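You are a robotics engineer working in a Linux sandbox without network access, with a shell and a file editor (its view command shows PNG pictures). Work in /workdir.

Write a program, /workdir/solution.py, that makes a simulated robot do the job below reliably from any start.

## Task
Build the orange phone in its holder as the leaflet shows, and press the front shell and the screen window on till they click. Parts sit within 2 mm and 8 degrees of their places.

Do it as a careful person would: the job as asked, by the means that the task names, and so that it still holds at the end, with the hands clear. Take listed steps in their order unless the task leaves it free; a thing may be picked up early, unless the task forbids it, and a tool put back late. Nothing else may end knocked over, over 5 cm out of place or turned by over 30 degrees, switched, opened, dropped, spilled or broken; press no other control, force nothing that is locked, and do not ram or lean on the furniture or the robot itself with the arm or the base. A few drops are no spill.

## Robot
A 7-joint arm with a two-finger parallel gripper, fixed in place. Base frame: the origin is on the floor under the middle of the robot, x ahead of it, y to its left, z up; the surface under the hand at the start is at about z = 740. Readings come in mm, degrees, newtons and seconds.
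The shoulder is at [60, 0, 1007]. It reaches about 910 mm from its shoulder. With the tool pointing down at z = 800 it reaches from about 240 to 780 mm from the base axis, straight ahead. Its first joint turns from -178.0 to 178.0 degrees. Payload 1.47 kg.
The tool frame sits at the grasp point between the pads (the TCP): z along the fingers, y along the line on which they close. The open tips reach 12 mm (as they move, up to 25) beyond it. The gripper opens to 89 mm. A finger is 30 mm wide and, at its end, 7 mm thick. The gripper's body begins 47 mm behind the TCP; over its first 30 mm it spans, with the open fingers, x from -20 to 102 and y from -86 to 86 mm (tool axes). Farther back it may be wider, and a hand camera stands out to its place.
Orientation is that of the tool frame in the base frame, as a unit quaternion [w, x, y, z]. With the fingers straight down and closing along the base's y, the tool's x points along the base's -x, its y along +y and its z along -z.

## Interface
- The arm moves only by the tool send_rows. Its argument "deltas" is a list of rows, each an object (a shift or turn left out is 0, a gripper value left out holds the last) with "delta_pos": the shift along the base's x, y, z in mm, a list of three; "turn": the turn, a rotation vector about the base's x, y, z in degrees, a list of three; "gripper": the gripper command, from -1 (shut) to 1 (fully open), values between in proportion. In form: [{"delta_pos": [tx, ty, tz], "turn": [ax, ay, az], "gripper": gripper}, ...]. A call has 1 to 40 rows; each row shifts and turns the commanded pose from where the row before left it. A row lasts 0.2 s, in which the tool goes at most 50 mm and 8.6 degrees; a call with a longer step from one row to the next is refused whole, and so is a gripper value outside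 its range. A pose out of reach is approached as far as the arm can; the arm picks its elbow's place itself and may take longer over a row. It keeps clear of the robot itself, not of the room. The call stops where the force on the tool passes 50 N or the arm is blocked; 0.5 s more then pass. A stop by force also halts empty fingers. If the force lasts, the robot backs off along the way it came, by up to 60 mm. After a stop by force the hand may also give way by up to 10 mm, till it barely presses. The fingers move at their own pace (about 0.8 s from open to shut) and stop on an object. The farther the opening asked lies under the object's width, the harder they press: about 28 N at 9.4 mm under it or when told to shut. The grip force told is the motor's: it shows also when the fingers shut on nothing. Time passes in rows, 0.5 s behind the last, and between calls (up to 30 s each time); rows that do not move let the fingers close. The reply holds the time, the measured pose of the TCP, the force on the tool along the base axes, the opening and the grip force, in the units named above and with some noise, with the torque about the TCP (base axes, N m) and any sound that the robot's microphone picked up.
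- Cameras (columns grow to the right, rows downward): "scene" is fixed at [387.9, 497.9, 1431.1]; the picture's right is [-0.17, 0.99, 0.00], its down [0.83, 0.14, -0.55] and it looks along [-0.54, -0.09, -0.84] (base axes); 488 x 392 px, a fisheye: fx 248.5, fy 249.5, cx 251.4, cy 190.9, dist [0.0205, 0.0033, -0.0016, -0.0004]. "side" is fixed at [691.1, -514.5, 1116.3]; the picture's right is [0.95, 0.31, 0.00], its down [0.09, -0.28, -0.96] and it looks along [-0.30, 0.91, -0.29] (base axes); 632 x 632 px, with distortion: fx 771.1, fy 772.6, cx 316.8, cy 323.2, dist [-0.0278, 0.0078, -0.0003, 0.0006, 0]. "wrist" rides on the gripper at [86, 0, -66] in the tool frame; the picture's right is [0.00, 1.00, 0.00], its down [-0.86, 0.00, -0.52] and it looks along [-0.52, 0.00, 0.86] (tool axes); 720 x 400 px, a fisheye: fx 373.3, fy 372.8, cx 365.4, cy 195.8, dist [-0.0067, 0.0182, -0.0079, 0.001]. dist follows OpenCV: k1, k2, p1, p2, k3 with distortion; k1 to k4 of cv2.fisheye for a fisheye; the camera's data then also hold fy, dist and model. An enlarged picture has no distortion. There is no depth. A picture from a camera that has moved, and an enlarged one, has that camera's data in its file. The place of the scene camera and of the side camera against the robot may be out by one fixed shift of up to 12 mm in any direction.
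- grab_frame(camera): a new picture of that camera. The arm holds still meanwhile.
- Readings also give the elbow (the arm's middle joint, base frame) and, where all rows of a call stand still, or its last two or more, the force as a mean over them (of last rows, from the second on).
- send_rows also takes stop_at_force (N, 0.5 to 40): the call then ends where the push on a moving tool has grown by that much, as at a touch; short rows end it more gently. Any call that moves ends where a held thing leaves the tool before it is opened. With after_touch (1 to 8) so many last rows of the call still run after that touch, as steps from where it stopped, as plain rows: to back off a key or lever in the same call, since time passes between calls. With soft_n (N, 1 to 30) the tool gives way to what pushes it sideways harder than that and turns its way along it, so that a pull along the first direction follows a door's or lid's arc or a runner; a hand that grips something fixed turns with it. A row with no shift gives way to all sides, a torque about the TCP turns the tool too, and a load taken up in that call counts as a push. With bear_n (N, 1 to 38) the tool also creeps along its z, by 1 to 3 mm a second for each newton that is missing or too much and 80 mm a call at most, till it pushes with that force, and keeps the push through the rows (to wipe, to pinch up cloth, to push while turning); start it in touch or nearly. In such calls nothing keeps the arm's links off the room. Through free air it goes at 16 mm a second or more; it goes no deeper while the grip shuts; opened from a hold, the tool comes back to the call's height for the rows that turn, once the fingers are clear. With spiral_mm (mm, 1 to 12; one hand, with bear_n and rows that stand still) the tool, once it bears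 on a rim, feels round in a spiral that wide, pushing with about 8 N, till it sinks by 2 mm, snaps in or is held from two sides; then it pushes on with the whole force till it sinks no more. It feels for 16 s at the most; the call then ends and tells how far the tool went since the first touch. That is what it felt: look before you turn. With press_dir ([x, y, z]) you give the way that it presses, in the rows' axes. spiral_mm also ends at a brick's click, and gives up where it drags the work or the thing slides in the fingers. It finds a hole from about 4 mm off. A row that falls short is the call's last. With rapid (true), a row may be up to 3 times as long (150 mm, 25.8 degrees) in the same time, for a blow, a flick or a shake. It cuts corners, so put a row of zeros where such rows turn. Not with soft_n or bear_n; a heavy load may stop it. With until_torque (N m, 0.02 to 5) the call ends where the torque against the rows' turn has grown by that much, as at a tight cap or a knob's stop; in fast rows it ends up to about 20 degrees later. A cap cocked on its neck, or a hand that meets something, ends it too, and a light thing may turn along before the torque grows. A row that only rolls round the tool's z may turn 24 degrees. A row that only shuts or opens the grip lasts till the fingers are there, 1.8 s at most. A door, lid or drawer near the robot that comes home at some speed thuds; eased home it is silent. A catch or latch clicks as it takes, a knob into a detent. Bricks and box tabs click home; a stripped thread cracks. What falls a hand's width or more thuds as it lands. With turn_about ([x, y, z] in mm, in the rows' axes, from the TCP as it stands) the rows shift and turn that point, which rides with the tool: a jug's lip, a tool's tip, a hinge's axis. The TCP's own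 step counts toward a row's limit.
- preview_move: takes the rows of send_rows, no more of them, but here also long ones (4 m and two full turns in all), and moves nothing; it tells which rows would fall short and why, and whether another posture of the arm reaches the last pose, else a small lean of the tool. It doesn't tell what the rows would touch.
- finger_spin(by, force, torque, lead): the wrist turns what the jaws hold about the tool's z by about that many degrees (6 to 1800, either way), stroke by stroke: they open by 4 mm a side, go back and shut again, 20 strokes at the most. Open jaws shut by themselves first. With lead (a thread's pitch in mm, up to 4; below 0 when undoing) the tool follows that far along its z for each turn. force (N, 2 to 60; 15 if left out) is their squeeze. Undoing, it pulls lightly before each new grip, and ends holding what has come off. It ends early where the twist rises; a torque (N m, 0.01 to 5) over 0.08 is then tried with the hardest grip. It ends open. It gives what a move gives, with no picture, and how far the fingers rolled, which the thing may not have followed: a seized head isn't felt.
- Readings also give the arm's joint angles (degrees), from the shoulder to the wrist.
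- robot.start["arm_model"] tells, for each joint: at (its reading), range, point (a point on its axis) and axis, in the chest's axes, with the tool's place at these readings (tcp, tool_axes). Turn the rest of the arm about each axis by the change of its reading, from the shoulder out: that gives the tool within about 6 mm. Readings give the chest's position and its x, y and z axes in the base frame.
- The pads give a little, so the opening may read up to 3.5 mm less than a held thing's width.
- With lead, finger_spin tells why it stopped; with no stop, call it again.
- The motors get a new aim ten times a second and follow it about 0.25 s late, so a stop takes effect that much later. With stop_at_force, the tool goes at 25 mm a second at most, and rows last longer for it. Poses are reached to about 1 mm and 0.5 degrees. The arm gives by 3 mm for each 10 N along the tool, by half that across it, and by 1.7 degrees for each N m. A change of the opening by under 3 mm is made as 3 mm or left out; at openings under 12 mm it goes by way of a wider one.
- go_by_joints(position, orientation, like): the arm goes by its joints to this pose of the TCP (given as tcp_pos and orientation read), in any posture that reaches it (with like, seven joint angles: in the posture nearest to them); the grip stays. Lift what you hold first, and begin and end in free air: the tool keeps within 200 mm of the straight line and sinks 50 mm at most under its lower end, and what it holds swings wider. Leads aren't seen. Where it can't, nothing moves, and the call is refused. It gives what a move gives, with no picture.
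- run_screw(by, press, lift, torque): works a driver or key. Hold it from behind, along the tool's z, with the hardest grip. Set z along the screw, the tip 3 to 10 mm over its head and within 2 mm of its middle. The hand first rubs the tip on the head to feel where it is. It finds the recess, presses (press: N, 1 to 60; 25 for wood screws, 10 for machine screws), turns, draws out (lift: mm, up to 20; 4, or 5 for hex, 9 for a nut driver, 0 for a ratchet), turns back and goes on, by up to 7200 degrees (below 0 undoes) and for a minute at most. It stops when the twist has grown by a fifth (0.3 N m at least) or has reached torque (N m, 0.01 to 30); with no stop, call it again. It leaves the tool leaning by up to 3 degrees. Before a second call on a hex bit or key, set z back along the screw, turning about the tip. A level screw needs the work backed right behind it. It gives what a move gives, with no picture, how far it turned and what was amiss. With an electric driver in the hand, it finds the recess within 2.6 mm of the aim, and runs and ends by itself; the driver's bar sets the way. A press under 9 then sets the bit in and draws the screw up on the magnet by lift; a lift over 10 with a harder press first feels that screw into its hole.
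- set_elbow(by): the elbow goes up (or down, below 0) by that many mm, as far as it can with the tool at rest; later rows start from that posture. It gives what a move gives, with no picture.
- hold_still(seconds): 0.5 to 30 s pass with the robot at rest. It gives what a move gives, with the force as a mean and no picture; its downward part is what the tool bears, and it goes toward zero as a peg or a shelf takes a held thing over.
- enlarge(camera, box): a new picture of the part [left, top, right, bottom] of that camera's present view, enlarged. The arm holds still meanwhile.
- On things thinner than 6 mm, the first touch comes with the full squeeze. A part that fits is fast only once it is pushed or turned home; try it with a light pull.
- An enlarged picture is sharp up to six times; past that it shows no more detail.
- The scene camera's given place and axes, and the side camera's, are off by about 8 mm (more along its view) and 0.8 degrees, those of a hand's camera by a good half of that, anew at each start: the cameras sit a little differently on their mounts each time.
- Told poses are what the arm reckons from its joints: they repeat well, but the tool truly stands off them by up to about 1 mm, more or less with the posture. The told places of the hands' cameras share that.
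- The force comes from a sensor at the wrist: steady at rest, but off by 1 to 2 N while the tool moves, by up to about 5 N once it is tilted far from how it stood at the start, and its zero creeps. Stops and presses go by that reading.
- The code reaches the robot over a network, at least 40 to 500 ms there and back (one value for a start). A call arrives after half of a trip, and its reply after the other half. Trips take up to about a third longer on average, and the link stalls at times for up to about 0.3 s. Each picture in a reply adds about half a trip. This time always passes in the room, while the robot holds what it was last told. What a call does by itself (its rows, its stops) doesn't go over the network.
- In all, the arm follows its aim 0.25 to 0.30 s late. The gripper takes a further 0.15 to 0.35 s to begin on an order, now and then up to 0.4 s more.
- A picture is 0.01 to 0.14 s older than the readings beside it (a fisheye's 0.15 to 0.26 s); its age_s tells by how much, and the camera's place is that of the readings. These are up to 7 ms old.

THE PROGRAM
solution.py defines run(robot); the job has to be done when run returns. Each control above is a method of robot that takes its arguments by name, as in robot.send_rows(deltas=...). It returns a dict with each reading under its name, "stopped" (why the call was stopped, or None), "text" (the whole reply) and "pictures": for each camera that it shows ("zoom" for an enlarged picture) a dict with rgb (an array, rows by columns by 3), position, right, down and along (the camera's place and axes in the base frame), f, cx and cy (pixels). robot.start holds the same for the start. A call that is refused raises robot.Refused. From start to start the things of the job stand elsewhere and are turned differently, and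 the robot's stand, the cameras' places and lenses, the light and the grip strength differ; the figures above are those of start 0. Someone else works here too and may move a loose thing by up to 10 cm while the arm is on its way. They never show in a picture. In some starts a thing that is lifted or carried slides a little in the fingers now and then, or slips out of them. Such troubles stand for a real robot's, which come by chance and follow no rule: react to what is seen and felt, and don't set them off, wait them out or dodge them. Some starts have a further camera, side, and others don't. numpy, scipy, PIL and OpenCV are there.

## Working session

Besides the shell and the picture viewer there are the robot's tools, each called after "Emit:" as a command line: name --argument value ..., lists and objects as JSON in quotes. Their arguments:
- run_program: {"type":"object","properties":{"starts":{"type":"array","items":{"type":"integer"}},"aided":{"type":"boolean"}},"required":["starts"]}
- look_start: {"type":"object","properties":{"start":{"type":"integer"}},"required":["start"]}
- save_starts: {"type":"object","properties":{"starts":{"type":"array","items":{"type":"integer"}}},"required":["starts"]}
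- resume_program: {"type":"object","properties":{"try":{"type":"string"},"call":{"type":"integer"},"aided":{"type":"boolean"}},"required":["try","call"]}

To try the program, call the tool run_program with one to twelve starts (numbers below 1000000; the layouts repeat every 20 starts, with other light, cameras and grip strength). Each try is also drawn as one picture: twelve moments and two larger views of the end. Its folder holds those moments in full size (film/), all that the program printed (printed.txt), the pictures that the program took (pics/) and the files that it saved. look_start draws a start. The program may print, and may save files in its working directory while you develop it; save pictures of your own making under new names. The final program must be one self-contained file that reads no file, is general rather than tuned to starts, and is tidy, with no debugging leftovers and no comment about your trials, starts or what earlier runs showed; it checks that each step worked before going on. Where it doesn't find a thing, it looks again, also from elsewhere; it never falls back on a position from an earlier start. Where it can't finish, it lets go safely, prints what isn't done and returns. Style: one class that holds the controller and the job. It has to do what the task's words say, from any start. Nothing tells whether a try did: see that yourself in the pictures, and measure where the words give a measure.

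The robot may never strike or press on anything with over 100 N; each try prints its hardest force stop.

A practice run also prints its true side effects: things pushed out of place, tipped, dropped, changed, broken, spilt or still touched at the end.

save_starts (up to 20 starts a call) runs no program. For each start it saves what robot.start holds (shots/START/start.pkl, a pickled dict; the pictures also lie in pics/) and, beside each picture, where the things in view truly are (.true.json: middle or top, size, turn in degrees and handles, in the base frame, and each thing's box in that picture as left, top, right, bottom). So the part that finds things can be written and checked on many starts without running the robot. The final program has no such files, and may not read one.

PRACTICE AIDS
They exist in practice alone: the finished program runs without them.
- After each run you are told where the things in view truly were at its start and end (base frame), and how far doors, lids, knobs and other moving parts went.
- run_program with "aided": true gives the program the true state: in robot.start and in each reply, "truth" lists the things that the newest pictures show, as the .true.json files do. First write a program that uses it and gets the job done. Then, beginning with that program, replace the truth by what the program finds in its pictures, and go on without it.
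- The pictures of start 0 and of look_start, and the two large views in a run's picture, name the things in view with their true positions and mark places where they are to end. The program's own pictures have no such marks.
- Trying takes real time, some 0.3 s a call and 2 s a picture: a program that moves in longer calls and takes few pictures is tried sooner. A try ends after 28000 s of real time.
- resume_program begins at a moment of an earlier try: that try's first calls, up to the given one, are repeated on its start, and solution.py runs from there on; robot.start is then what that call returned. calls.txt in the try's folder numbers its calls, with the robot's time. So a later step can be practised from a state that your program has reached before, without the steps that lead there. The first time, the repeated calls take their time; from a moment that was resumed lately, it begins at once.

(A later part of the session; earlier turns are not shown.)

```bash
cd /workdir; ls; ls src; wc -l src/*.py; cat src/mk.sh; cat src/a_head.py
```

```text
Ms.pkl
__pycache__
cal1.py
colours.py
ev.py
fl.py
geo.py
geo2.py
geo3.py
he17.npy
he5.npy
lg.sh
lib_explore.py
meas.py
mos.py
mos2.py
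obl.py
obl2.py
pics
rc.py
runs
sheet.py
shots
sm.py
solution.py
src
start0
tab.py
tab2.py
v
vf.py
vis.py
a_head.py
b_core.py
c_job.py
holders.pkl
mk.sh
t_grip.py
t_grip2.py
t_holder.py
t_ik.py
t_look.py
t_spot.py
z_collect.py
z_dev.py
z_obl.py
z_touch.py
  428 src/a_head.py
  264 src/b_core.py
  290 src/c_job.py
   11 src/t_grip.py
    9 src/t_grip2.py
   13 src/t_holder.py
   29 src/t_ik.py
   18 src/t_look.py
   22 src/t_spot.py
   10 src/z_collect.py
   80 src/z_dev.py
   18 src/z_obl.py
   17 src/z_touch.py
 1209 total
#!/bin/bash
cd /workdir/src; { cat a_head.py b_core.py c_job.py z_dev.py; echo "RESUME=${1:-None}"; echo "$2"; } > ../solution.py; python -m py_compile ../solution.py
"""Builds the orange phone in its holder, part by part as the leaflet shows.

Lengths are in mm and angles in degrees. Poses are 4 x 4 matrices. Every part has its origin in the
middle of its underside, with y toward the earpiece end of the phone and z up.
"""
import re

import cv2
import numpy as np
from scipy.ndimage import gaussian_filter1d
from scipy.optimize import least_squares
from scipy.spatial.transform import Rotation

TABLE = 740.0
MAT_TOP, HOLDER_TOP, POST_TOP = TABLE + 6, TABLE + 10, TABLE + 13

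MAT, WOOD, ORANGE, GREEN = (70, 110, 150), (110, 80, 55), (200, 105, 55), (60, 110, 70)
BLACK, KEY, GREY, SILVER, GOLD = (50, 50, 50), (85, 85, 85), (140, 140, 135), (205, 200, 190), (215, 175, 80)

# Cues: how the colour changes from just outside an outline to just inside it.
LIGHTER, DARKER = (.33, .33, .33), (-.33, -.33, -.33)
WARMER, COOLER, REDDER = (.5, 0, -.5), (-.5, 0, .5), (1, 0, 0)
LESS_BLUE, MORE_GREEN, GREENER, ANY = (0, 0, -1), (0, 1, 0), (-.6, .5, -.6), (0, 0, 0)


def face(x, y, width, length, height, colour, cue, foot=None, corner=.6):
    """A patch of a part as seen from above; a length of 0 makes it a disc.

    Its outline shows at `height`, and at `foot` on the side that faces the camera. Without a cue
    the outline is not measured.
    """
    return dict(x=x, y=y, width=width, length=length, height=height, colour=colour, cue=cue,
                foot=height if foot is None else foot, corner=corner)


HOUSING_POCKETS = {
    'cell': (0, -14, 38, 56), 'motor': (16, 27, 8, 16), 'ringer': (-12, 28, 20, 0),
    'earphone connector': (-19, 47.5, 8, 13), 'camera': (2, 47, 10, 10),
    'left diode': (-11, 60, 9, 9), 'right diode': (11, 60, 9, 9),
    'mouthpiece': (11, -60.3, 8, 0), 'charging connector': (-7, -60.3, 13, 8), 'aerial': (0, -49, 44, 8)}
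BOARD_POCKETS = {'earpiece': (0, 58.5, 15, 7), 'screen': (0, 24, 44, 56),
                 'number pad': (0, -43.5, 44, 37), 'call keys': (0, -14.5, 44, 16)}
HOLDER_STOPS = ([(x, y, 7.92, 19.9) for x in (-33.3, 33.3) for y in (-48, 48)]
                + [(0, y, 29.9, 7.92) for y in (-72.3, 72.3)])
DIODE = [face(0, 0, 9, 9, 4.1, SILVER, ANY, corner=.9), face(0, 0, 6.5, 0, 4.6, GOLD, LESS_BLUE, 4.2)]

FACES = {
    'holder': [face(0, 0, 82, 160, 0, SILVER, None)]
    + [face(*stop, 3.3, BLACK, DARKER, 0, 1) for stop in HOLDER_STOPS],
    'housing': [face(0, 0, 58, 136, 6, ORANGE, WARMER, 0, 6), face(0, 0, 54.4, 132.4, 4, GREY, COOLER, 6, 10)]
    + [face(x, y, w + .7, l and l + .7, 4, ORANGE, LESS_BLUE, corner=.8) for x, y, w, l in HOUSING_POCKETS.values()]
    + [face(x, y, 8, 9, 8.4, ORANGE, None) for x in (-22.5, 22.5) for y in (-62, 62)],
    'cell': [face(0, 0, 37.7, 55.7, 6, SILVER, REDDER, 0, .9), face(0, 19.7, 38, 16.6, 6, (55, 90, 165), None),
             face(0, 18.5, 27, 5.5, 6, (150, 165, 200), None), face(0, -17, 24, 8, 6, GREY, None)]
    + [face(0, y, 27, 3.6, 6, GREY, None) for y in (3.7, -2.4)]
    + [face(x, 26.3, 3, 3, 6, GOLD, WARMER, corner=.4) for x in (-12, -7, -2)],
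    'motor': [face(0, 0, 8, 16, 5.5, (50, 95, 165), (-1, 0, .3), 0, .9), face(0, 0, 5, 7, 5.9, SILVER, REDDER, corner=.4)],
    'ringer': [face(0, 0, 20, 0, 3.6, BLACK, LESS_BLUE, 0), face(0, 0, 15.1, 0, 5.8, SILVER, LIGHTER)],
    'earphone connector': [face(0, 0, 8, 13, 5.5, (75, 145, 85), (0, .5, -.5), 0, .9),
                           face(0, 0, 2, 9, 5.9, GOLD, REDDER, corner=.4)],
    'camera': [face(0, 0, 10, 10, 5.5, BLACK, LESS_BLUE, 0, .9), face(0, 0, 7, 7, 5.9, GOLD, REDDER, corner=.4)],
    'left diode': DIODE,
    'right diode': DIODE,
    'mouthpiece': [face(0, 0, 8, 0, 5.7, (175, 60, 55), WARMER, 0), face(0, 0, 4.5, 0, 5.9, GOLD, MORE_GREEN)],
    'charging connector': [face(0, 0, 13, 8, 5.5, SILVER, REDDER, 0, .9)]
    + [face(x, 0, 1.35, 3.1, 5.9, BLACK, DARKER, corner=.3) for x in (-3.15, 3.15)],
    'aerial': [face(0, 0, 44, 8, 5.5, (205, 160, 60), WARMER, 0, .9)]
    + [face(0, y, 36.2, 1.3, 5.9, ORANGE, (.3, -1, 0), corner=.3) for y in (-2, 2)],
    'board': [face(0, 0, 50, 127, 3, GREEN, GREENER, 0, 3)]
    + [face(x, y, w + .7, l + .7, 3, GREEN, ANY, corner=1.5) for x, y, w, l in BOARD_POCKETS.values()]
    + [face(x, y, 6.05, 0, 1.5, SILVER, LIGHTER) for x in (-14, 0, 14) for y in (-56.5, -47.85, -39.2, -30.55, -14.5)]
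    + [face(x, 60, 3.25, 0, 3, BLACK, ANY) for x in (-21.5, 21.5)],
    'earpiece': [face(0, 0, 15, 7, 3.6, GREY, REDDER, 0, .9), face(0, 0, 11, 3.6, 3.8, BLACK, DARKER, corner=.4)],
    'screen': [face(0, 0, 43.25, 55.3, 4, SILVER, REDDER), face(0, 0, 40.75, 51.6, 4, BLACK, DARKER)],
    'number pad': [face(0, 0, 44, 37, 2.1, GREY, REDDER, 0, 1.5), face(0, 0, 41.45, 34.4, 7, KEY, DARKER, 2.4, 2.5)]
    + [face(x, y, 2.5, 4, 7, SILVER, None) for x in (-14, 0, 14) for y in (-13, -4.3, 4.3, 13)]
    + [face(x, 0, .7, 34.6, 7, BLACK, DARKER, corner=.35) for x in (-7.05, 7.05)]
    + [face(0, y, 41.6, .7, 7, BLACK, DARKER, corner=.35) for y in (-8.8, 0, 8.8)],
    'call keys': [face(0, 0, 44, 16, 2.1, GREY, REDDER, 0, 1.5), face(0, 0, 41.45, 13.4, 7, KEY, DARKER, 2.4, 2.5),
                  face(-2.1, 0, 4.3, 0, 7, SILVER, LIGHTER), face(-2.1, 0, 2.6, 0, 7, KEY, DARKER),
                  face(2.3, 0, 3.4, 4.2, 7, GREY, None), face(-14, 0, 9, 2.6, 7, (85, 140, 95), None),
                  face(14, 0, 9, 2.6, 7, (160, 90, 85), None)]
    + [face(x, 0, .7, 11, 7, BLACK, DARKER, corner=.35) for x in (-7.05, 7.05)],
    'shell': [face(0, 0, 57.8, 135.8, 9.9, BLACK, LESS_BLUE, 0, 7), face(0, 24, 53, 59.4, 11.05, ORANGE, WARMER, 9.9, 3),
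              face(0, 24, 48, 56.8, 9.9, BLACK, COOLER, 11.05, 1.5)]
    + [face(0, y, w, l, 9.9, MAT, None) for y, w, l in ((-43.5, 42.8, 35.85), (-14.5, 42.8, 14.9), (24, 39.85, 49.85))]
    + [face(0, y, 12, .7, 9.9, SILVER, LIGHTER, corner=.3) for y in (58, 59.6, 61.2)],
    'window': [face(0, 0, 46.8, 55.9, 1, (115, 128, 145), REDDER, 0)],
}

SIZES = {name: (faces[0]['width'], faces[0]['length'] or faces[0]['width'],
                6 if faces is DIODE else round(max(f['height'] for f in faces))) for name, faces in FACES.items()}

# Solid blocks (x, y, width, length, bottom, top) of the things that aren't simply a box.
BLOCKS = {
    'holder': [(0, 0, 82, 160, -10, 0)] + [(*stop, 0, 3.3) for stop in HOLDER_STOPS],
    'housing': [(0, 0, 58, 136, 0, 4)]
    + [block for s in (-1, 1) for block in (
        (28.1 * s, 0, 1.8, 136, 0, 6), (0, 67.1 * s, 58, 1.8, 0, 6), (22.5 * s, 62, 8, 9, 0, 8.4),
        (22.5 * s, -62, 8, 9, 0, 8.4), (21.5 * s, 60, 2.4, 2.4, 0, 13), (26 * s, -60, 1.6, 6, 0, 12))],
    'number pad': [(0, 0, 44, 37, 0, 2.4), (0, 0, 41.45, 34.4, 0, 7)],
    'call keys': [(0, 0, 44, 16, 0, 2.4), (0, 0, 41.45, 13.4, 0, 7)],
    'shell': [(0, 0, 58, 136, 0, 9.9)]
    + [block for s in (-1, 1) for block in ((25.25 * s, 24, 2.5, 59.4, 0, 11.05), (0, 24 + 29.05 * s, 53, 1.3, 0, 11.05))],
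}

# The leaflet's steps: what each part goes on, where it sits there, and the height of the edge it has to pass.
STEPS = {
    'housing': ('holder', (0, 0, 0), 3.3),
    **{name: ('housing', (*HOUSING_POCKETS[name][:2], 2), 4) for name in HOUSING_POCKETS},
    'board': ('housing', (0, 0, 8.4), 13),
    **{name: ('board', (*BOARD_POCKETS[name][:2], 1.5), 3) for name in BOARD_POCKETS},
    'shell': ('housing', (0, 0, 6), 13),
    'window': ('shell', (0, 24, 9.9), 11.05),
}

# How to hold a part: the hand's yaws against it and its leans in order of choice, the height of the fingertips on
# the part, and the top and width of what they pinch. A leaning hand holds by the fingers' lower corners, which
# keeps the fingers off the neighbours.
ACROSS, ALONG, STEEP, SHALLOW = (0, 180), (-90, 90), (25, 30, 35, 20), (10, 15, 20, 25, 30)
GRIPS = {
    'housing': (ACROSS, SHALLOW, 1.5, 6, 58),
    'cell': (ACROSS, (15, 20, 25, 30, 35), 3.4, 6, 38),
    'motor': (ACROSS, STEEP, 3.4, 5.7, 8),
    'ringer': ((-38,), STEEP, 1.4, 3.6, 20),
    'earphone connector': (ACROSS, (30, 35, 25), 3.3, 5.7, 8),
    'camera': (ACROSS, STEEP, 2.4, 5.7, 10),
    'left diode': (ALONG, (30, 25, 35), 1.9, 4.2, 9),
    'right diode': (ALONG, (30, 25, 35), 1.9, 4.2, 9),
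    'mouthpiece': (ALONG, STEEP, 3.3, 5.7, 8),
    'charging connector': (ALONG, STEEP, 3.3, 5.7, 8),
    'aerial': (ACROSS, STEEP, 3.3, 5.7, 44),
    'board': (ACROSS, SHALLOW, -1.5, 3, 50),
    'earpiece': (ACROSS, STEEP, 1.4, 3.7, 15),
    'screen': (ACROSS, SHALLOW, 1.5, 4, 44),
    'number pad': (ACROSS, (15, 20, 10), 3.6, 7, 41.6),
    'call keys': (ACROSS, (20, 15, 25), 3.6, 7, 41.6),
    'shell': (ACROSS, SHALLOW, 3, 9.9, 58),
    'window': (ACROSS, (0,), -.7, 1, 46.8),
}

# The diodes go in inner edge first, as the outer finger has to stay above the housing's rim.
TIPPED = {'left diode': 6.5, 'right diode': 6.5}

# Where a fingertip feels whether a part is down, if not in the middle of its top.
FEEL_AT = {'housing': (0, 0, 2), 'board': (0, 4, 1.5), 'number pad': (0, 4.4, 7), 'shell': (0, 9.3, 11.05)}
CLICKING = ('shell', 'window')
ATTEMPTS = 6

# Places in the holder's frame from above which the mats on its two sides are in view.
LOOKOUTS = [(-165, -110), (-165, 20), (165, 20), (165, -110)]

# The leaflet stands behind the holder and leans back; these corners of the hand have to stay in front of it.
LEAFLET_FOOT, LEAFLET_SLOPE = 122, .36
HAND = [(x, s * y, z) for x, y, z in ((102, 30, -47), (102, 30, -77), (20, 86, -47), (15, 52, 25)) for s in (-1, 1)]


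def pose(shift=(0, 0, 0), turn=(0, 0, 0)):
    matrix = np.eye(4)
    matrix[:3, :3] = Rotation.from_rotvec(turn, degrees=True).as_matrix()
    matrix[:3, 3] = shift
    return matrix


def shifted(matrix, shift):
    return pose(shift) @ matrix


def apply(matrix, points):
    return np.asarray(points, float) @ matrix[:3, :3].T + matrix[:3, 3]


def inverse(matrix):
    return np.linalg.inv(matrix)


def turn_of(matrix):
    return Rotation.from_matrix(matrix[:3, :3]).as_rotvec(degrees=True)


def yaw_of(matrix):
    return np.degrees(np.arctan2(matrix[1, 0], matrix[0, 0]))


def level(matrix):
    return pose(matrix[:3, 3], (0, 0, yaw_of(matrix)))


def attitude(yaw, lean):
    """Fingers down and leaning toward the camera's side, which at a yaw of 0 is +y."""
    down = np.eye(4)
    down[:3, :3] = [[0, 1, 0], [1, 0, 0], [0, 0, -1]]
    return pose(turn=(0, 0, yaw)) @ pose(turn=(lean, 0, 0)) @ down


def finger_reach(opening):
    """How far the fingertips stand beyond the TCP; they swing on links of 55 mm."""
    return np.sqrt(55 ** 2 - ((opening - 18) / 2) ** 2) - 29.95


def is_small(name):
    return min(SIZES[name][:2]) < 30


def is_round(name):
    return not FACES[name][0]['length']


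def blocks_of(name):
    width, length, height = SIZES[name]
    return BLOCKS.get(name, [(0, 0, width, length, 0, height)])


def finger_blocks(opening):
    tip = finger_reach(opening)
    return [block for s in (-1, 1) for block in ((0, s * (opening / 2 + 3.5), 30, 7, tip - 22, tip),
                                                 (0, s * (opening / 2 + 14), 34, 28, -47, tip - 22))]


def outline_of(name):
    """Samples along a part's outlines. Columns: x, y, normal (2), far height, near height, cue (3), inner."""
    spacing = np.clip(max(SIZES[name]) / 20, .7, 2.5)
    rows = []
    for f in FACES[name]:
        if f['cue'] is None:
            continue
        if f['length']:
            samples = []
            for nx, ny in ((0, 1), (1, 0), (0, -1), (-1, 0)):
                half = (f['width'] if ny else f['length']) / 2 - f['corner']
                for t in np.linspace(-half, half, int(2 * half / spacing) + 2):
                    samples.append((nx * f['width'] / 2 + t * ny, ny * f['length'] / 2 + t * nx, nx, ny))
        else:
            angles = np.linspace(0, 2 * np.pi, max(12, int(np.pi * f['width'] / spacing)), endpoint=False)
            samples = [(np.cos(a) * f['width'] / 2, np.sin(a) * f['width'] / 2, np.cos(a), np.sin(a)) for a in angles]
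        inner = bool(rows)
        rows += [(x + f['x'], y + f['y'], nx, ny, f['height'], f['foot'], *f['cue'], inner) for x, y, nx, ny in samples]
    return np.array(rows)


def template_of(name, grain):
    """The part from above on its ground, at `grain` mm a pixel."""
    fine = 4 / grain
    columns, rows = (2 * int((side / 2 + 3) / grain) + 1 for side in SIZES[name][:2])
    image = np.full((4 * rows, 4 * columns, 3), WOOD if name == 'holder' else MAT, np.float32)
    y, x = np.mgrid[:4 * rows, :4 * columns]
    x, y = (x + .5 - 2 * columns) / fine, (y + .5 - 2 * rows) / fine
    for f in FACES[name]:
        dx, dy = abs(x - f['x']), abs(y - f['y'])
        inside = (dx < f['width'] / 2) & (dy < f['length'] / 2) if f['length'] else np.hypot(dx, dy) < f['width'] / 2
        image[inside] = f['colour']
    return cv2.GaussianBlur(cv2.resize(image, (columns, rows), interpolation=cv2.INTER_AREA), (0, 0), .8)


def project(view, points):
    local = apply(inverse(view['camera']), points)
    flat = local[..., :2] / np.maximum(local[..., 2:], 1e-3)
    if view['fisheye'] is not None:
        radius = np.maximum(np.linalg.norm(flat, axis=-1, keepdims=True), 1e-9)
        angle = np.arctan(radius)
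        flat = flat / radius * angle * np.polyval([*view['fisheye'][::-1], 1], angle ** 2)
    return view['centre'] + view['focal'] * flat


def sample(image, pixels):
    pixels = pixels.astype(np.float32)
    return cv2.remap(image, pixels[..., 0], pixels[..., 1], cv2.INTER_LINEAR, borderMode=cv2.BORDER_REPLICATE)


def in_picture(view, pixels, margin):
    return ((pixels > margin) & (pixels < np.array(view['image'].shape[1::-1]) - 1 - margin)).all(-1)


def hidden(points, eye, solids, grow=1.):
    """Which points lie behind one of the solids, each a pose with its blocks, as seen from the eye."""
    covered = np.zeros(len(points), bool)
    for where, blocks in solids:
        start, end = apply(inverse(where), points), apply(inverse(where), eye)
        ray = end - start + 1e-9
        for x, y, width, length, bottom, top in blocks:
            low = (np.array([x - width / 2 - grow, y - length / 2 - grow, bottom]) - start) / ray
            high = (np.array([x + width / 2 + grow, y + length / 2 + grow, top - .3]) - start) / ray
            covered |= np.maximum(np.minimum(low, high).max(1), 0) < np.minimum(np.maximum(low, high).min(1), 1)
    return covered


def is_mat(colours):
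    return colours[..., 2] > 1.35 * colours[..., 0] + 8


def contrast(change, cues):
    return np.where(cues.any(-1), (change * cues).sum(-1), np.linalg.norm(change, axis=-1) / 1.7)


def find_edges(view, where, points, normals, cues, reach):
    """Looks across each outline sample for its edge: the pixel found, the normal and the edge's strength."""
    pixels = project(view, apply(where, points))
    along = project(view, apply(where, points + .1 * np.cross((0, 0, 1), normals))) - pixels
    along /= np.linalg.norm(along, axis=1, keepdims=True)
    across = along[:, ::-1] * (-1, 1)
    outward = project(view, apply(where, points + .1 * normals)) - pixels
    across *= np.sign((across * outward).sum(1, keepdims=True))
    steps = np.arange(-round(reach) - 4, round(reach) + 4.1, .5)
    line = pixels[:, None] + across[:, None] * steps[:, None]
    profile = np.mean([sample(view['image'], line + along[:, None] * k) for k in (-3, -1.5, 0, 1.5, 3)], axis=0)
    edge = contrast(-2 * gaussian_filter1d(profile, 2, axis=1, order=1), cues[:, None])
    peaks = (edge >= np.roll(edge, 1, 1)) & (edge >= np.roll(edge, -1, 1))
    best = np.argmax((edge * peaks * np.exp(-.5 * (steps / reach) ** 2))[:, 8:-8], 1) + 8
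    index = np.arange(len(best))
    before, strength, after = edge[index, best - 1], edge[index, best], edge[index, best + 1]
    offset = steps[best] + np.clip(.25 * (before - after) / np.minimum(before - 2 * strength + after, -1e-6), -.5, .5)
    return pixels + across * offset[:, None], across, strength * peaks[index, best]


def fit(view, name, guess, slack, solids=(), span=0., yaws=(0,)):
    """Fits a part's outlines to a picture. Returns its pose and the share of the outline that was found.

    `slack` is how far each of the three shifts and three turns may be off from the guess. `span` and
    `yaws` widen the first search; `solids` may hide the part.
    """
    outline, eye = outline_of(name), view['camera'][:3, 3]
    near = ((apply(inverse(guess), eye)[:2] - outline[:, :2]) * outline[:, 2:4]).sum(1) > 0
    points = np.c_[outline[:, :2], np.where(near, outline[:, 5], outline[:, 4])]
    placed = apply(guess, points)
    seen = in_picture(view, project(view, placed), 8) & ~hidden(placed, eye, solids)
    seen &= ~hidden(placed, eye, [(guess, BLOCKS.get(name, []))], -.3)
    if seen.sum() < 12:
        return guess, 0.
    points, normals, cues = points[seen], np.c_[outline[seen, 2:4], np.zeros(seen.sum())], outline[seen, 6:9]
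    pixel = np.linalg.norm(placed[seen] - eye, axis=1).mean() / view['focal'][0]
    grain = max(.3, 1.5 * pixel, span / 20)
    change = np.zeros(6)
    if span:
        soft = cv2.GaussianBlur(view['image'], (0, 0), max(.7, .5 * grain / pixel))
        ticks = np.arange(-round(span / grain), round(span / grain) + 1) * grain
        shifts = np.array([(x, y, 0) for x in ticks for y in ticks])
        few, best = slice(None, None, 1 + len(points) // 160), -np.inf
        for yaw in yaws:
            inside, outside = (sample(soft, project(view, apply(guess, apply(
                pose(turn=(0, 0, yaw)), points[few] + side * normals[few]) + shifts[:, None])))
                for side in (-grain, grain))
            score = np.tanh(contrast(inside - outside, cues[few]) / 30).mean(1) - np.hypot(*shifts.T[:2]) / span / 30
            if score.max() > best:
                best, change = score.max(), np.r_[shifts[score.argmax()], 0, 0, yaw]

    def moved(by):
        return guess @ pose(by[:3], by[3:])

    stiffness = np.diag(1 / np.square(slack))
    for reach in np.maximum(np.array([2.5, 1.5, .8, .8]) * grain / pixel, 2):
        edges, across, strength = find_edges(view, moved(change), points, normals, cues, reach)

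        def misses(by):
            return ((project(view, apply(moved(by), points)) - edges) * across).sum(1)

        slope = np.array([misses(change + 1e-3 * axis) - misses(change) for axis in np.eye(6)]).T * 1e3
        for _ in range(5):
            miss = misses(change)
            weight = np.tanh(np.maximum(strength, 0) / 4) ** 2 / (1 + (miss / max(.5, reach / 5)) ** 2)
            weighted = slope.T * weight
            change -= np.linalg.solve(weighted @ slope + stiffness, weighted @ miss + stiffness @ change)
    found = (abs(misses(change)) < max(1., .15 / pixel)) * np.tanh(np.maximum(strength, 0) / 3)
    inner = outline[seen, 9] > 0
    if inner.any() and not inner.all():
        # Against the mat, a part has to show both its outer outline and its marks.
        around = sample(view['image'], project(view, apply(moved(change), points + 3 * normals))[None, ~inner])
        if name != 'holder' and is_mat(around).mean() > .5:
            return moved(change), min(found.mean(), 2 * found[inner].mean(), 2 * found[~inner].mean())
    return moved(change), found.mean()


def freedom(name, across, up, yaw, tilt=0):
    """The slack of a fit. A round part has no yaw to measure."""
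    return np.maximum([across, across, up, tilt, tilt, yaw * (not is_round(name))], .01)


def fit_loosely(view, name, guess, solids, span, yaws):
    """Fits a part at the guessed height and tilt, or at others if that fits clearly better."""
    where, found = fit(view, name, guess, freedom(name, 5, 0, 5), solids, span, yaws)
    raised, found_raised = fit(view, name, where, freedom(name, 5, 5, 5), solids, 1.5)
    if found_raised > found + .1:
        where, found = raised, found_raised
    tilted, found_tilted = fit(view, name, where, freedom(name, 5, 5, 5, 8), solids, 2)
    return (tilted, found_tilted) if found_tilted > found + .15 else (where, found)


def crossing(eyes, points):
    """The point nearest to all the lines of sight from these eyes through these points."""
    rays = np.subtract(points, eyes)
    rays /= np.linalg.norm(rays, axis=1, keepdims=True)
    across = np.eye(3) - rays[:, :, None] * rays[:, None]
    return np.linalg.solve(across.sum(0), np.einsum('nij,nj->i', across, eyes))


def tints(image):
    """Two hues and a faint brightness, all zero on the mat, so that shadows and gloss count little."""
    def raw(colours):
        red, green, blue = np.moveaxis(np.float32(colours), -1, 0)
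        total = red + green + blue
        return np.stack([(red - blue) / (total + 30), (green - (red + blue) / 2) / (total + 30), .1 * np.log(total + 30)], -1)

    return raw(image) - raw(MAT)


def spot(view, name, yaws, height):
    """Places in a picture that look like the part lying at that height, as (likeness, pose), best first."""
    grain = .7 if max(SIZES[name]) < 25 else 1.4
    template = template_of(name, grain)
    eye, top = view['camera'][:3, 3], height + np.median([f['height'] for f in FACES[name]])
    look = view['camera'][:3, 2]
    middle = eye + look * (top - eye[2]) / look[2]
    ticks = np.arange(-view['field'], view['field'], grain)
    grid = np.stack([*np.meshgrid(ticks, ticks), np.zeros((len(ticks),) * 2)], -1)
    corner = np.array(template.shape[1::-1]) // 2
    found = []
    for yaw in yaws:
        plane = pose(middle, (0, 0, yaw))
        pixels = project(view, apply(plane, grid))
        plan = sample(view['image'], pixels) * view['balance']
        plan[~in_picture(view, pixels, 0)] = MAT
        pattern = cv2.matchTemplate(plan[..., 0], template[..., 0], cv2.TM_CCOEFF_NORMED)
        unlike = cv2.matchTemplate(tints(plan), tints(template), cv2.TM_SQDIFF) / np.square(tints(template)).sum()
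        likeness = .45 * pattern + .55 * (1 - unlike)
        for _ in range(3):
            _, best, _, at = cv2.minMaxLoc(likeness)
            found.append((best, plane @ pose((*ticks[at + corner], height - top))))
            cv2.circle(likeness, at, int(corner.min()), -1, -1)
    return sorted(found, key=lambda item: -item[0])
```

```bash
cd /workdir; cat src/b_core.py
```

```text
class PhoneBuilder:
    """Finds the holder and the parts with the wrist camera, and fits the parts by sight and by feel."""

    def __init__(self, robot):
        self.robot = robot
        self.reply = robot.start
        self.aim = self.tool()
        self.lens = robot.start['pictures']['wrist']
        self.mount = inverse(self.aim) @ self.told_camera(self.lens)
        self.hand_eye = self.mount
        self.balance = np.ones(3, np.float32)
        self.opening = self.reply['opening']
        self.clicked = False
        self.holder = None
        self.fitted = {}
        self.held = None
        self.overviews = []
        self.last_seen = None

    # Moving

    def tool(self):
        w, x, y, z = self.reply['orientation']
        return pose(self.reply['tcp_pos'], Rotation.from_quat([x, y, z, w]).as_rotvec(degrees=True))

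    def force(self):
        return np.array(self.reply['contact_force'], float)

    def rows(self, start, goal, step):
        shift, turn = goal[:3, 3] - start[:3, 3], turn_of(goal @ inverse(start))
        count = int(max(1, np.ceil(np.linalg.norm(shift) / step), np.ceil(np.linalg.norm(turn) / 8)))
        return [{'delta_pos': (shift / count).tolist(), 'turn': (turn / count).tolist()}] * count

    def move(self, *legs, opening=None, settle=0, **options):
        """Goes through legs of (pose, mm a row). Returns whether it got to the end unstopped."""
        rows, goal = [], self.aim
        for target, step in legs:
            rows, goal = rows + self.rows(goal, target, step), target
        rows += [{}] * settle
        if opening is not None:
            self.opening = opening
            rows = [{**row, 'gripper': float(np.clip(opening / 44.5 - 1, -1, 1))} for row in rows or [{}]]
        for first in range(0, len(rows), 40):
            self.reply = self.robot.send_rows(deltas=rows[first:first + 40], **options)
            for sound in re.findall('snap|click|pop', self.reply.get('heard', '')):
                self.clicked = sound != 'pop'
            if self.reply['stopped']:
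                self.aim = self.tool()
                return False
        # The arm lands off its aim, partly by chance and partly for good; the aim takes over the lasting part.
        miss, load = inverse(goal) @ self.tool(), np.linalg.norm(self.force())
        astray = np.linalg.norm(miss[:3, 3]) > 4 + load
        share = 1 if astray else .4 if legs and load < 2.5 else 0
        self.aim = goal @ pose(share * miss[:3, 3], share * turn_of(miss))
        return not astray

    def kinematics(self, joints):
        """The tool's pose at these joint angles, the joints' axes and the Jacobian."""
        model, chest = self.robot.start['arm_model'], self.robot.start['chest position']
        link, axes, points = pose(chest), [], []
        for axis, point, turn in zip(np.array(model['axis']), np.array(model['point']), joints - model['at']):
            axes.append(link[:3, :3] @ axis)
            points.append(apply(link, point))
            link = link @ pose(point, axis * turn)
            link[:3, 3] -= link[:3, :3] @ point
        tool = link @ np.r_[np.c_[np.transpose(model['tool_axes']), model['tcp']], [[0, 0, 0, 1]]]
        return tool, np.array(axes), np.r_[np.cross(axes, tool[:3, 3] - points).T / 300, np.transpose(axes)]

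    def posture(self, goal, swivel=40):
        """Joint angles for a pose, or None. The elbow is swung to the left, away from the arm's singular postures."""
        bearing = np.degrees(np.arctan2(goal[1, 3], goal[0, 3] - 60))
        joints = np.array([bearing + 50, 45, -55, 115, 50, 50, bearing - yaw_of(goal) - 310])
        limits = np.array(self.robot.start['arm_model']['range'])
        for _ in range(40):
            tool, axes, jacobian = self.kinematics(joints)
            miss = np.r_[(goal[:3, 3] - tool[:3, 3]) / 300, np.radians(turn_of(goal @ inverse(tool))),
                         -.3 * (np.sin(np.radians(swivel)) + axes[3, 2])]
            if np.linalg.norm(miss) < 2e-3:
                joints[6] = (joints[6] + 180) % 360 - 180
                free = (joints > limits[:, 0] + 5).all() and (joints < limits[:, 1] - 5).all()
                return joints if free and np.linalg.svd(jacobian, compute_uv=False)[-1] > .12 else None
            slope = np.r_[jacobian, [np.r_[.3 * np.cross(axes[:3], axes[3])[:, 2], np.zeros(4)]]]
            step = np.degrees(np.linalg.solve(slope.T @ slope + 1e-3 * np.eye(7), slope.T @ miss))
            joints = joints + step / max(1, abs(step).max() / 15)
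        return None

    def swing(self, goal):
        """Goes to a pose in free air by the joints, into the planned posture."""
        x, y, z, w = Rotation.from_matrix(goal[:3, :3]).as_quat()
        for swivel in (40, 25, 10):
            joints = self.posture(goal, swivel)
            if joints is None:
                continue
            try:
                self.reply = self.robot.go_by_joints(position=goal[:3, 3].tolist(), orientation=[w, x, y, z],
                                                     like=joints.tolist())
            except self.robot.Refused:
                continue
            self.aim = self.tool() if self.reply['stopped'] else goal
            return not self.reply['stopped']
        return False

    def route(self, start, goal, step):
        """Legs from one pose to another, with the hand turning the way that its last joint allows."""
        ends = [self.posture(start), self.posture(goal)]
        roll = 0 if any(joints is None for joints in ends) else ends[0][6] - ends[1][6]
        if abs(roll) < 140:
            return [(start, step), (goal, step)]
        halfway = pose((start[:3, 3] + goal[:3, 3]) / 2, (0, 0, roll / 2)) @ shifted(start, -start[:3, 3])
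        return [(start, step), (halfway, step), (goal, step)]

    def travel(self, goal, opening=None):
        """Takes the empty hand over the work to a pose, and sets the elbow right if it has wandered."""
        def raised(tool, height):
            return shifted(tool, (0, 0, max(0, height - tool[2, 3])))

        if self.aim[2, 3] < TABLE + 55:
            self.move((raised(self.aim, TABLE + 62), 12))
        planned = self.posture(self.aim)
        if planned is not None and abs(planned - self.reply['joint angles']).max() > 22:
            self.move((raised(self.aim, TABLE + 115), 35))
            self.swing(self.aim)
        return self.move(*self.route(raised(self.aim, TABLE + 62), raised(goal, TABLE + 62), 40), (goal, 12),
                         opening=opening, settle=7)

    def land(self, goal):
        """Comes down slowly to a pose, again while the arm lands off it."""
        for attempt in range(7):
            if not self.move((shifted(goal, (0, 0, 2)), 3), (goal, .5), settle=1):
                return False
            miss = self.tool()[:3, 3] - goal[:3, 3]
            if max(abs(miss[2]), np.linalg.norm(miss[:2]) / 4) < .22 + .04 * attempt:
                break
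        return True

    def touch(self, depth, fast=0):
        """Feels straight down by up to `depth`, the first `fast` mm quickly. Returns whether it met something."""
        start = self.aim
        if self.move((shifted(start, (0, 0, -fast)), 1.2), (shifted(start, (0, 0, -depth)), .5), stop_at_force=3):
            return False
        self.aim = shifted(start, (0, 0, self.tool()[2, 3] - start[2, 3]))
        return True

    def fingertip_height(self):
        reach = finger_reach(self.reply['opening'] if self.reply['opening'] > 1 else -2)
        return apply(self.tool(), [(x, 0, reach) for x in (-15, 15)])[:, 2].min()

    # Seeing

    @staticmethod
    def told_camera(picture):
        axes = Rotation.from_matrix(np.c_[picture['right'], picture['down'], picture['along']])
        return pose(picture['position'], axes.as_rotvec(degrees=True))

    def view_of(self, picture, field=200):
        tool = self.told_camera(picture) @ inverse(self.mount)
        return dict(image=picture['rgb'].astype(np.float32), tool=tool, camera=tool @ self.hand_eye,
                    centre=np.array([picture['cx'], picture['cy']]), field=field, balance=self.balance,
                    fingers=[(tool, finger_blocks(self.reply['opening']))],
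                    focal=np.array([picture['f'], picture.get('fy', picture['f'])]),
                    fisheye=picture['dist'] if picture.get('model') == 'fisheye' else None)

    def photo(self, points, margin=10):
        """An enlarged picture from the wrist that holds these points with a margin in mm."""
        lens = {**self.view_of(self.lens), 'camera': self.tool() @ self.hand_eye}
        limit = np.array(lens['image'].shape[1::-1])
        pixels = project(lens, points).reshape(-1, 2).clip(0, limit)
        pad = margin * lens['focal'][0] / np.linalg.norm(np.mean(points, 0) - lens['camera'][:3, 3])
        half = np.clip(np.ptp(pixels, axis=0).max() / 2 + pad, 62, limit.min() / 2)
        middle = np.clip((pixels.min(0) + pixels.max(0)) / 2, half, limit - half)
        reply = self.robot.enlarge(camera='wrist', box=np.r_[middle - half, middle + half].tolist())
        return self.view_of(reply['pictures']['zoom'])

    def corners(self, name, where):
        width, length, height = SIZES[name]
        return apply(where, [(x * width / 2, y * length / 2, z) for x in (-1, 1) for y in (-1, 1) for z in (0, height)])

    def viewpoint(self, point, yaw, lean, distance):
        """The tool pose at which the camera looks straight at a point."""
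        tool = attitude(yaw, lean)
        camera = tool @ self.hand_eye
        return shifted(tool, np.asarray(point) - camera[:3, 2] * distance - camera[:3, 3])

    def find_holder(self):
        """Looks from the start pose, then from lookouts round the robot, until it sees the holder."""
        view = self.view_of(self.lens, 450)
        start = np.degrees(np.arctan2(self.aim[1, 3], self.aim[0, 3] - 60))
        self.move((shifted(self.aim, (0, 0, max(0, 1100 - self.aim[2, 3]))), 40), opening=89)
        for bearing in sorted((-45, -15, 15, 45, 75), key=lambda b: abs(b - start)) + [None]:
            likeness, guess = spot(view, 'holder', range(-180, 0, 5), HOLDER_TOP)[0]
            where, found = fit(view, 'holder', guess, (10, 10, 1, .3, .3, 5), span=4, yaws=(-2, 0, 2))
            if likeness > .7 and found > .6:
                # The keypad end faces the robot.
                backward = where[:2, 1] @ where[:2, 3] < 0
                self.holder = pose((*where[:2, 3], HOLDER_TOP), (0, 0, yaw_of(where) + 180 * backward))
                return True
            if bearing is not None:
                self.swing(pose((60, 0, 0), (0, 0, bearing - 90)) @ pose((0, 420, 1100)) @ attitude(0, 30))
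                self.move(settle=5)
                view = self.view_of(self.robot.grab_frame(camera='wrist')['pictures']['wrist'], 450)
        return False

    def calibrate(self):
        """Measures how the camera sits on the hand, from views of the holder and two touches on it."""
        holder = self.holder
        self.swing(self.viewpoint(apply(holder, (0, -40, 0)), yaw_of(holder), 20, 330))
        sights, touches = [], []

        def sight(span):
            view = self.photo(self.corners('holder', self.holder), 5)
            where, found = fit(view, 'holder', self.holder, (10, 10, 10, 2, 2, 2), view['fingers'], span, (-1, 0, 1))
            if found > .6:
                sights.append((view['tool'], inverse(view['camera']) @ where))
                self.solve_hand_eye(sights, touches)
            return found > .6

        for yaw, lean in ((0, 25), (60, 25), (0, 45), (-60, 20), (0, 5)):
            holder = self.holder
            tool = self.viewpoint(holder[:3, 3], yaw_of(holder) + yaw, lean, 190)
            if self.posture(tool) is not None and self.travel(tool):
                sight(9 if sights else 16)
        for lean in (0, 25):
            tool = self.holder @ self.tip_at((0, -30, 0), 0, lean, -2)
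            self.travel(shifted(tool, (0, 0, 4)), opening=0)
            if self.touch(9) and sight(3):
                touches.append(sights[-1][1])
                self.solve_hand_eye(sights, touches)
        return len(sights) >= 5 and len(touches) == 2

    def solve_hand_eye(self, sights, touches):
        marks = self.corners('holder', np.eye(4))[::2]
        tips = [(x, 0, finger_reach(-2)) for x in (-15, 15)]

        def poses(x):
            return self.mount @ pose(x[:3], x[3:6]), self.holder @ pose(x[6:9], (0, 0, x[9]))

        def misses(x):
            hand_eye, holder = poses(x)
            return np.concatenate(
                [(apply(tool @ hand_eye @ seen, marks) - apply(holder, marks)).ravel() for tool, seen in sights]
                + [[20 * apply(inverse(hand_eye @ seen), tips)[:, 2].min() for seen in touches], x[:3] / 20, x[3:6] / 4])

        self.hand_eye, self.holder = poses(least_squares(misses, np.zeros(10)).x)

    @staticmethod
    def tip_at(point, yaw, lean, opening):
        """The tool pose that puts the lowest place midway between the fingertips on a point."""
        tool = attitude(yaw, lean)
        return shifted(tool, np.asarray(point) - apply(tool, (-15 * np.sign(lean), 0, finger_reach(opening))))

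    def survey(self, places, distance=290):
        """Takes overview pictures above these places in the holder's frame."""
        for x, y in places:
            point = apply(self.holder, (x, y, 0))
            lean = np.interp(np.hypot(point[0] - 60, point[1]), (250, 450), (10, 31))
            self.travel(self.viewpoint(point, yaw_of(self.holder), lean, distance), opening=89)
            view = self.photo(apply(pose(point), [(-200, -200, 0), (200, 200, 0)]))
            colours = view['image'][::4, ::4].reshape(-1, 3)
            mat = colours[is_mat(colours)]
            if len(mat) > 1000:
                view['balance'] = self.balance = (MAT / np.median(mat, axis=0)).astype(np.float32)
            self.overviews.append(view)
```

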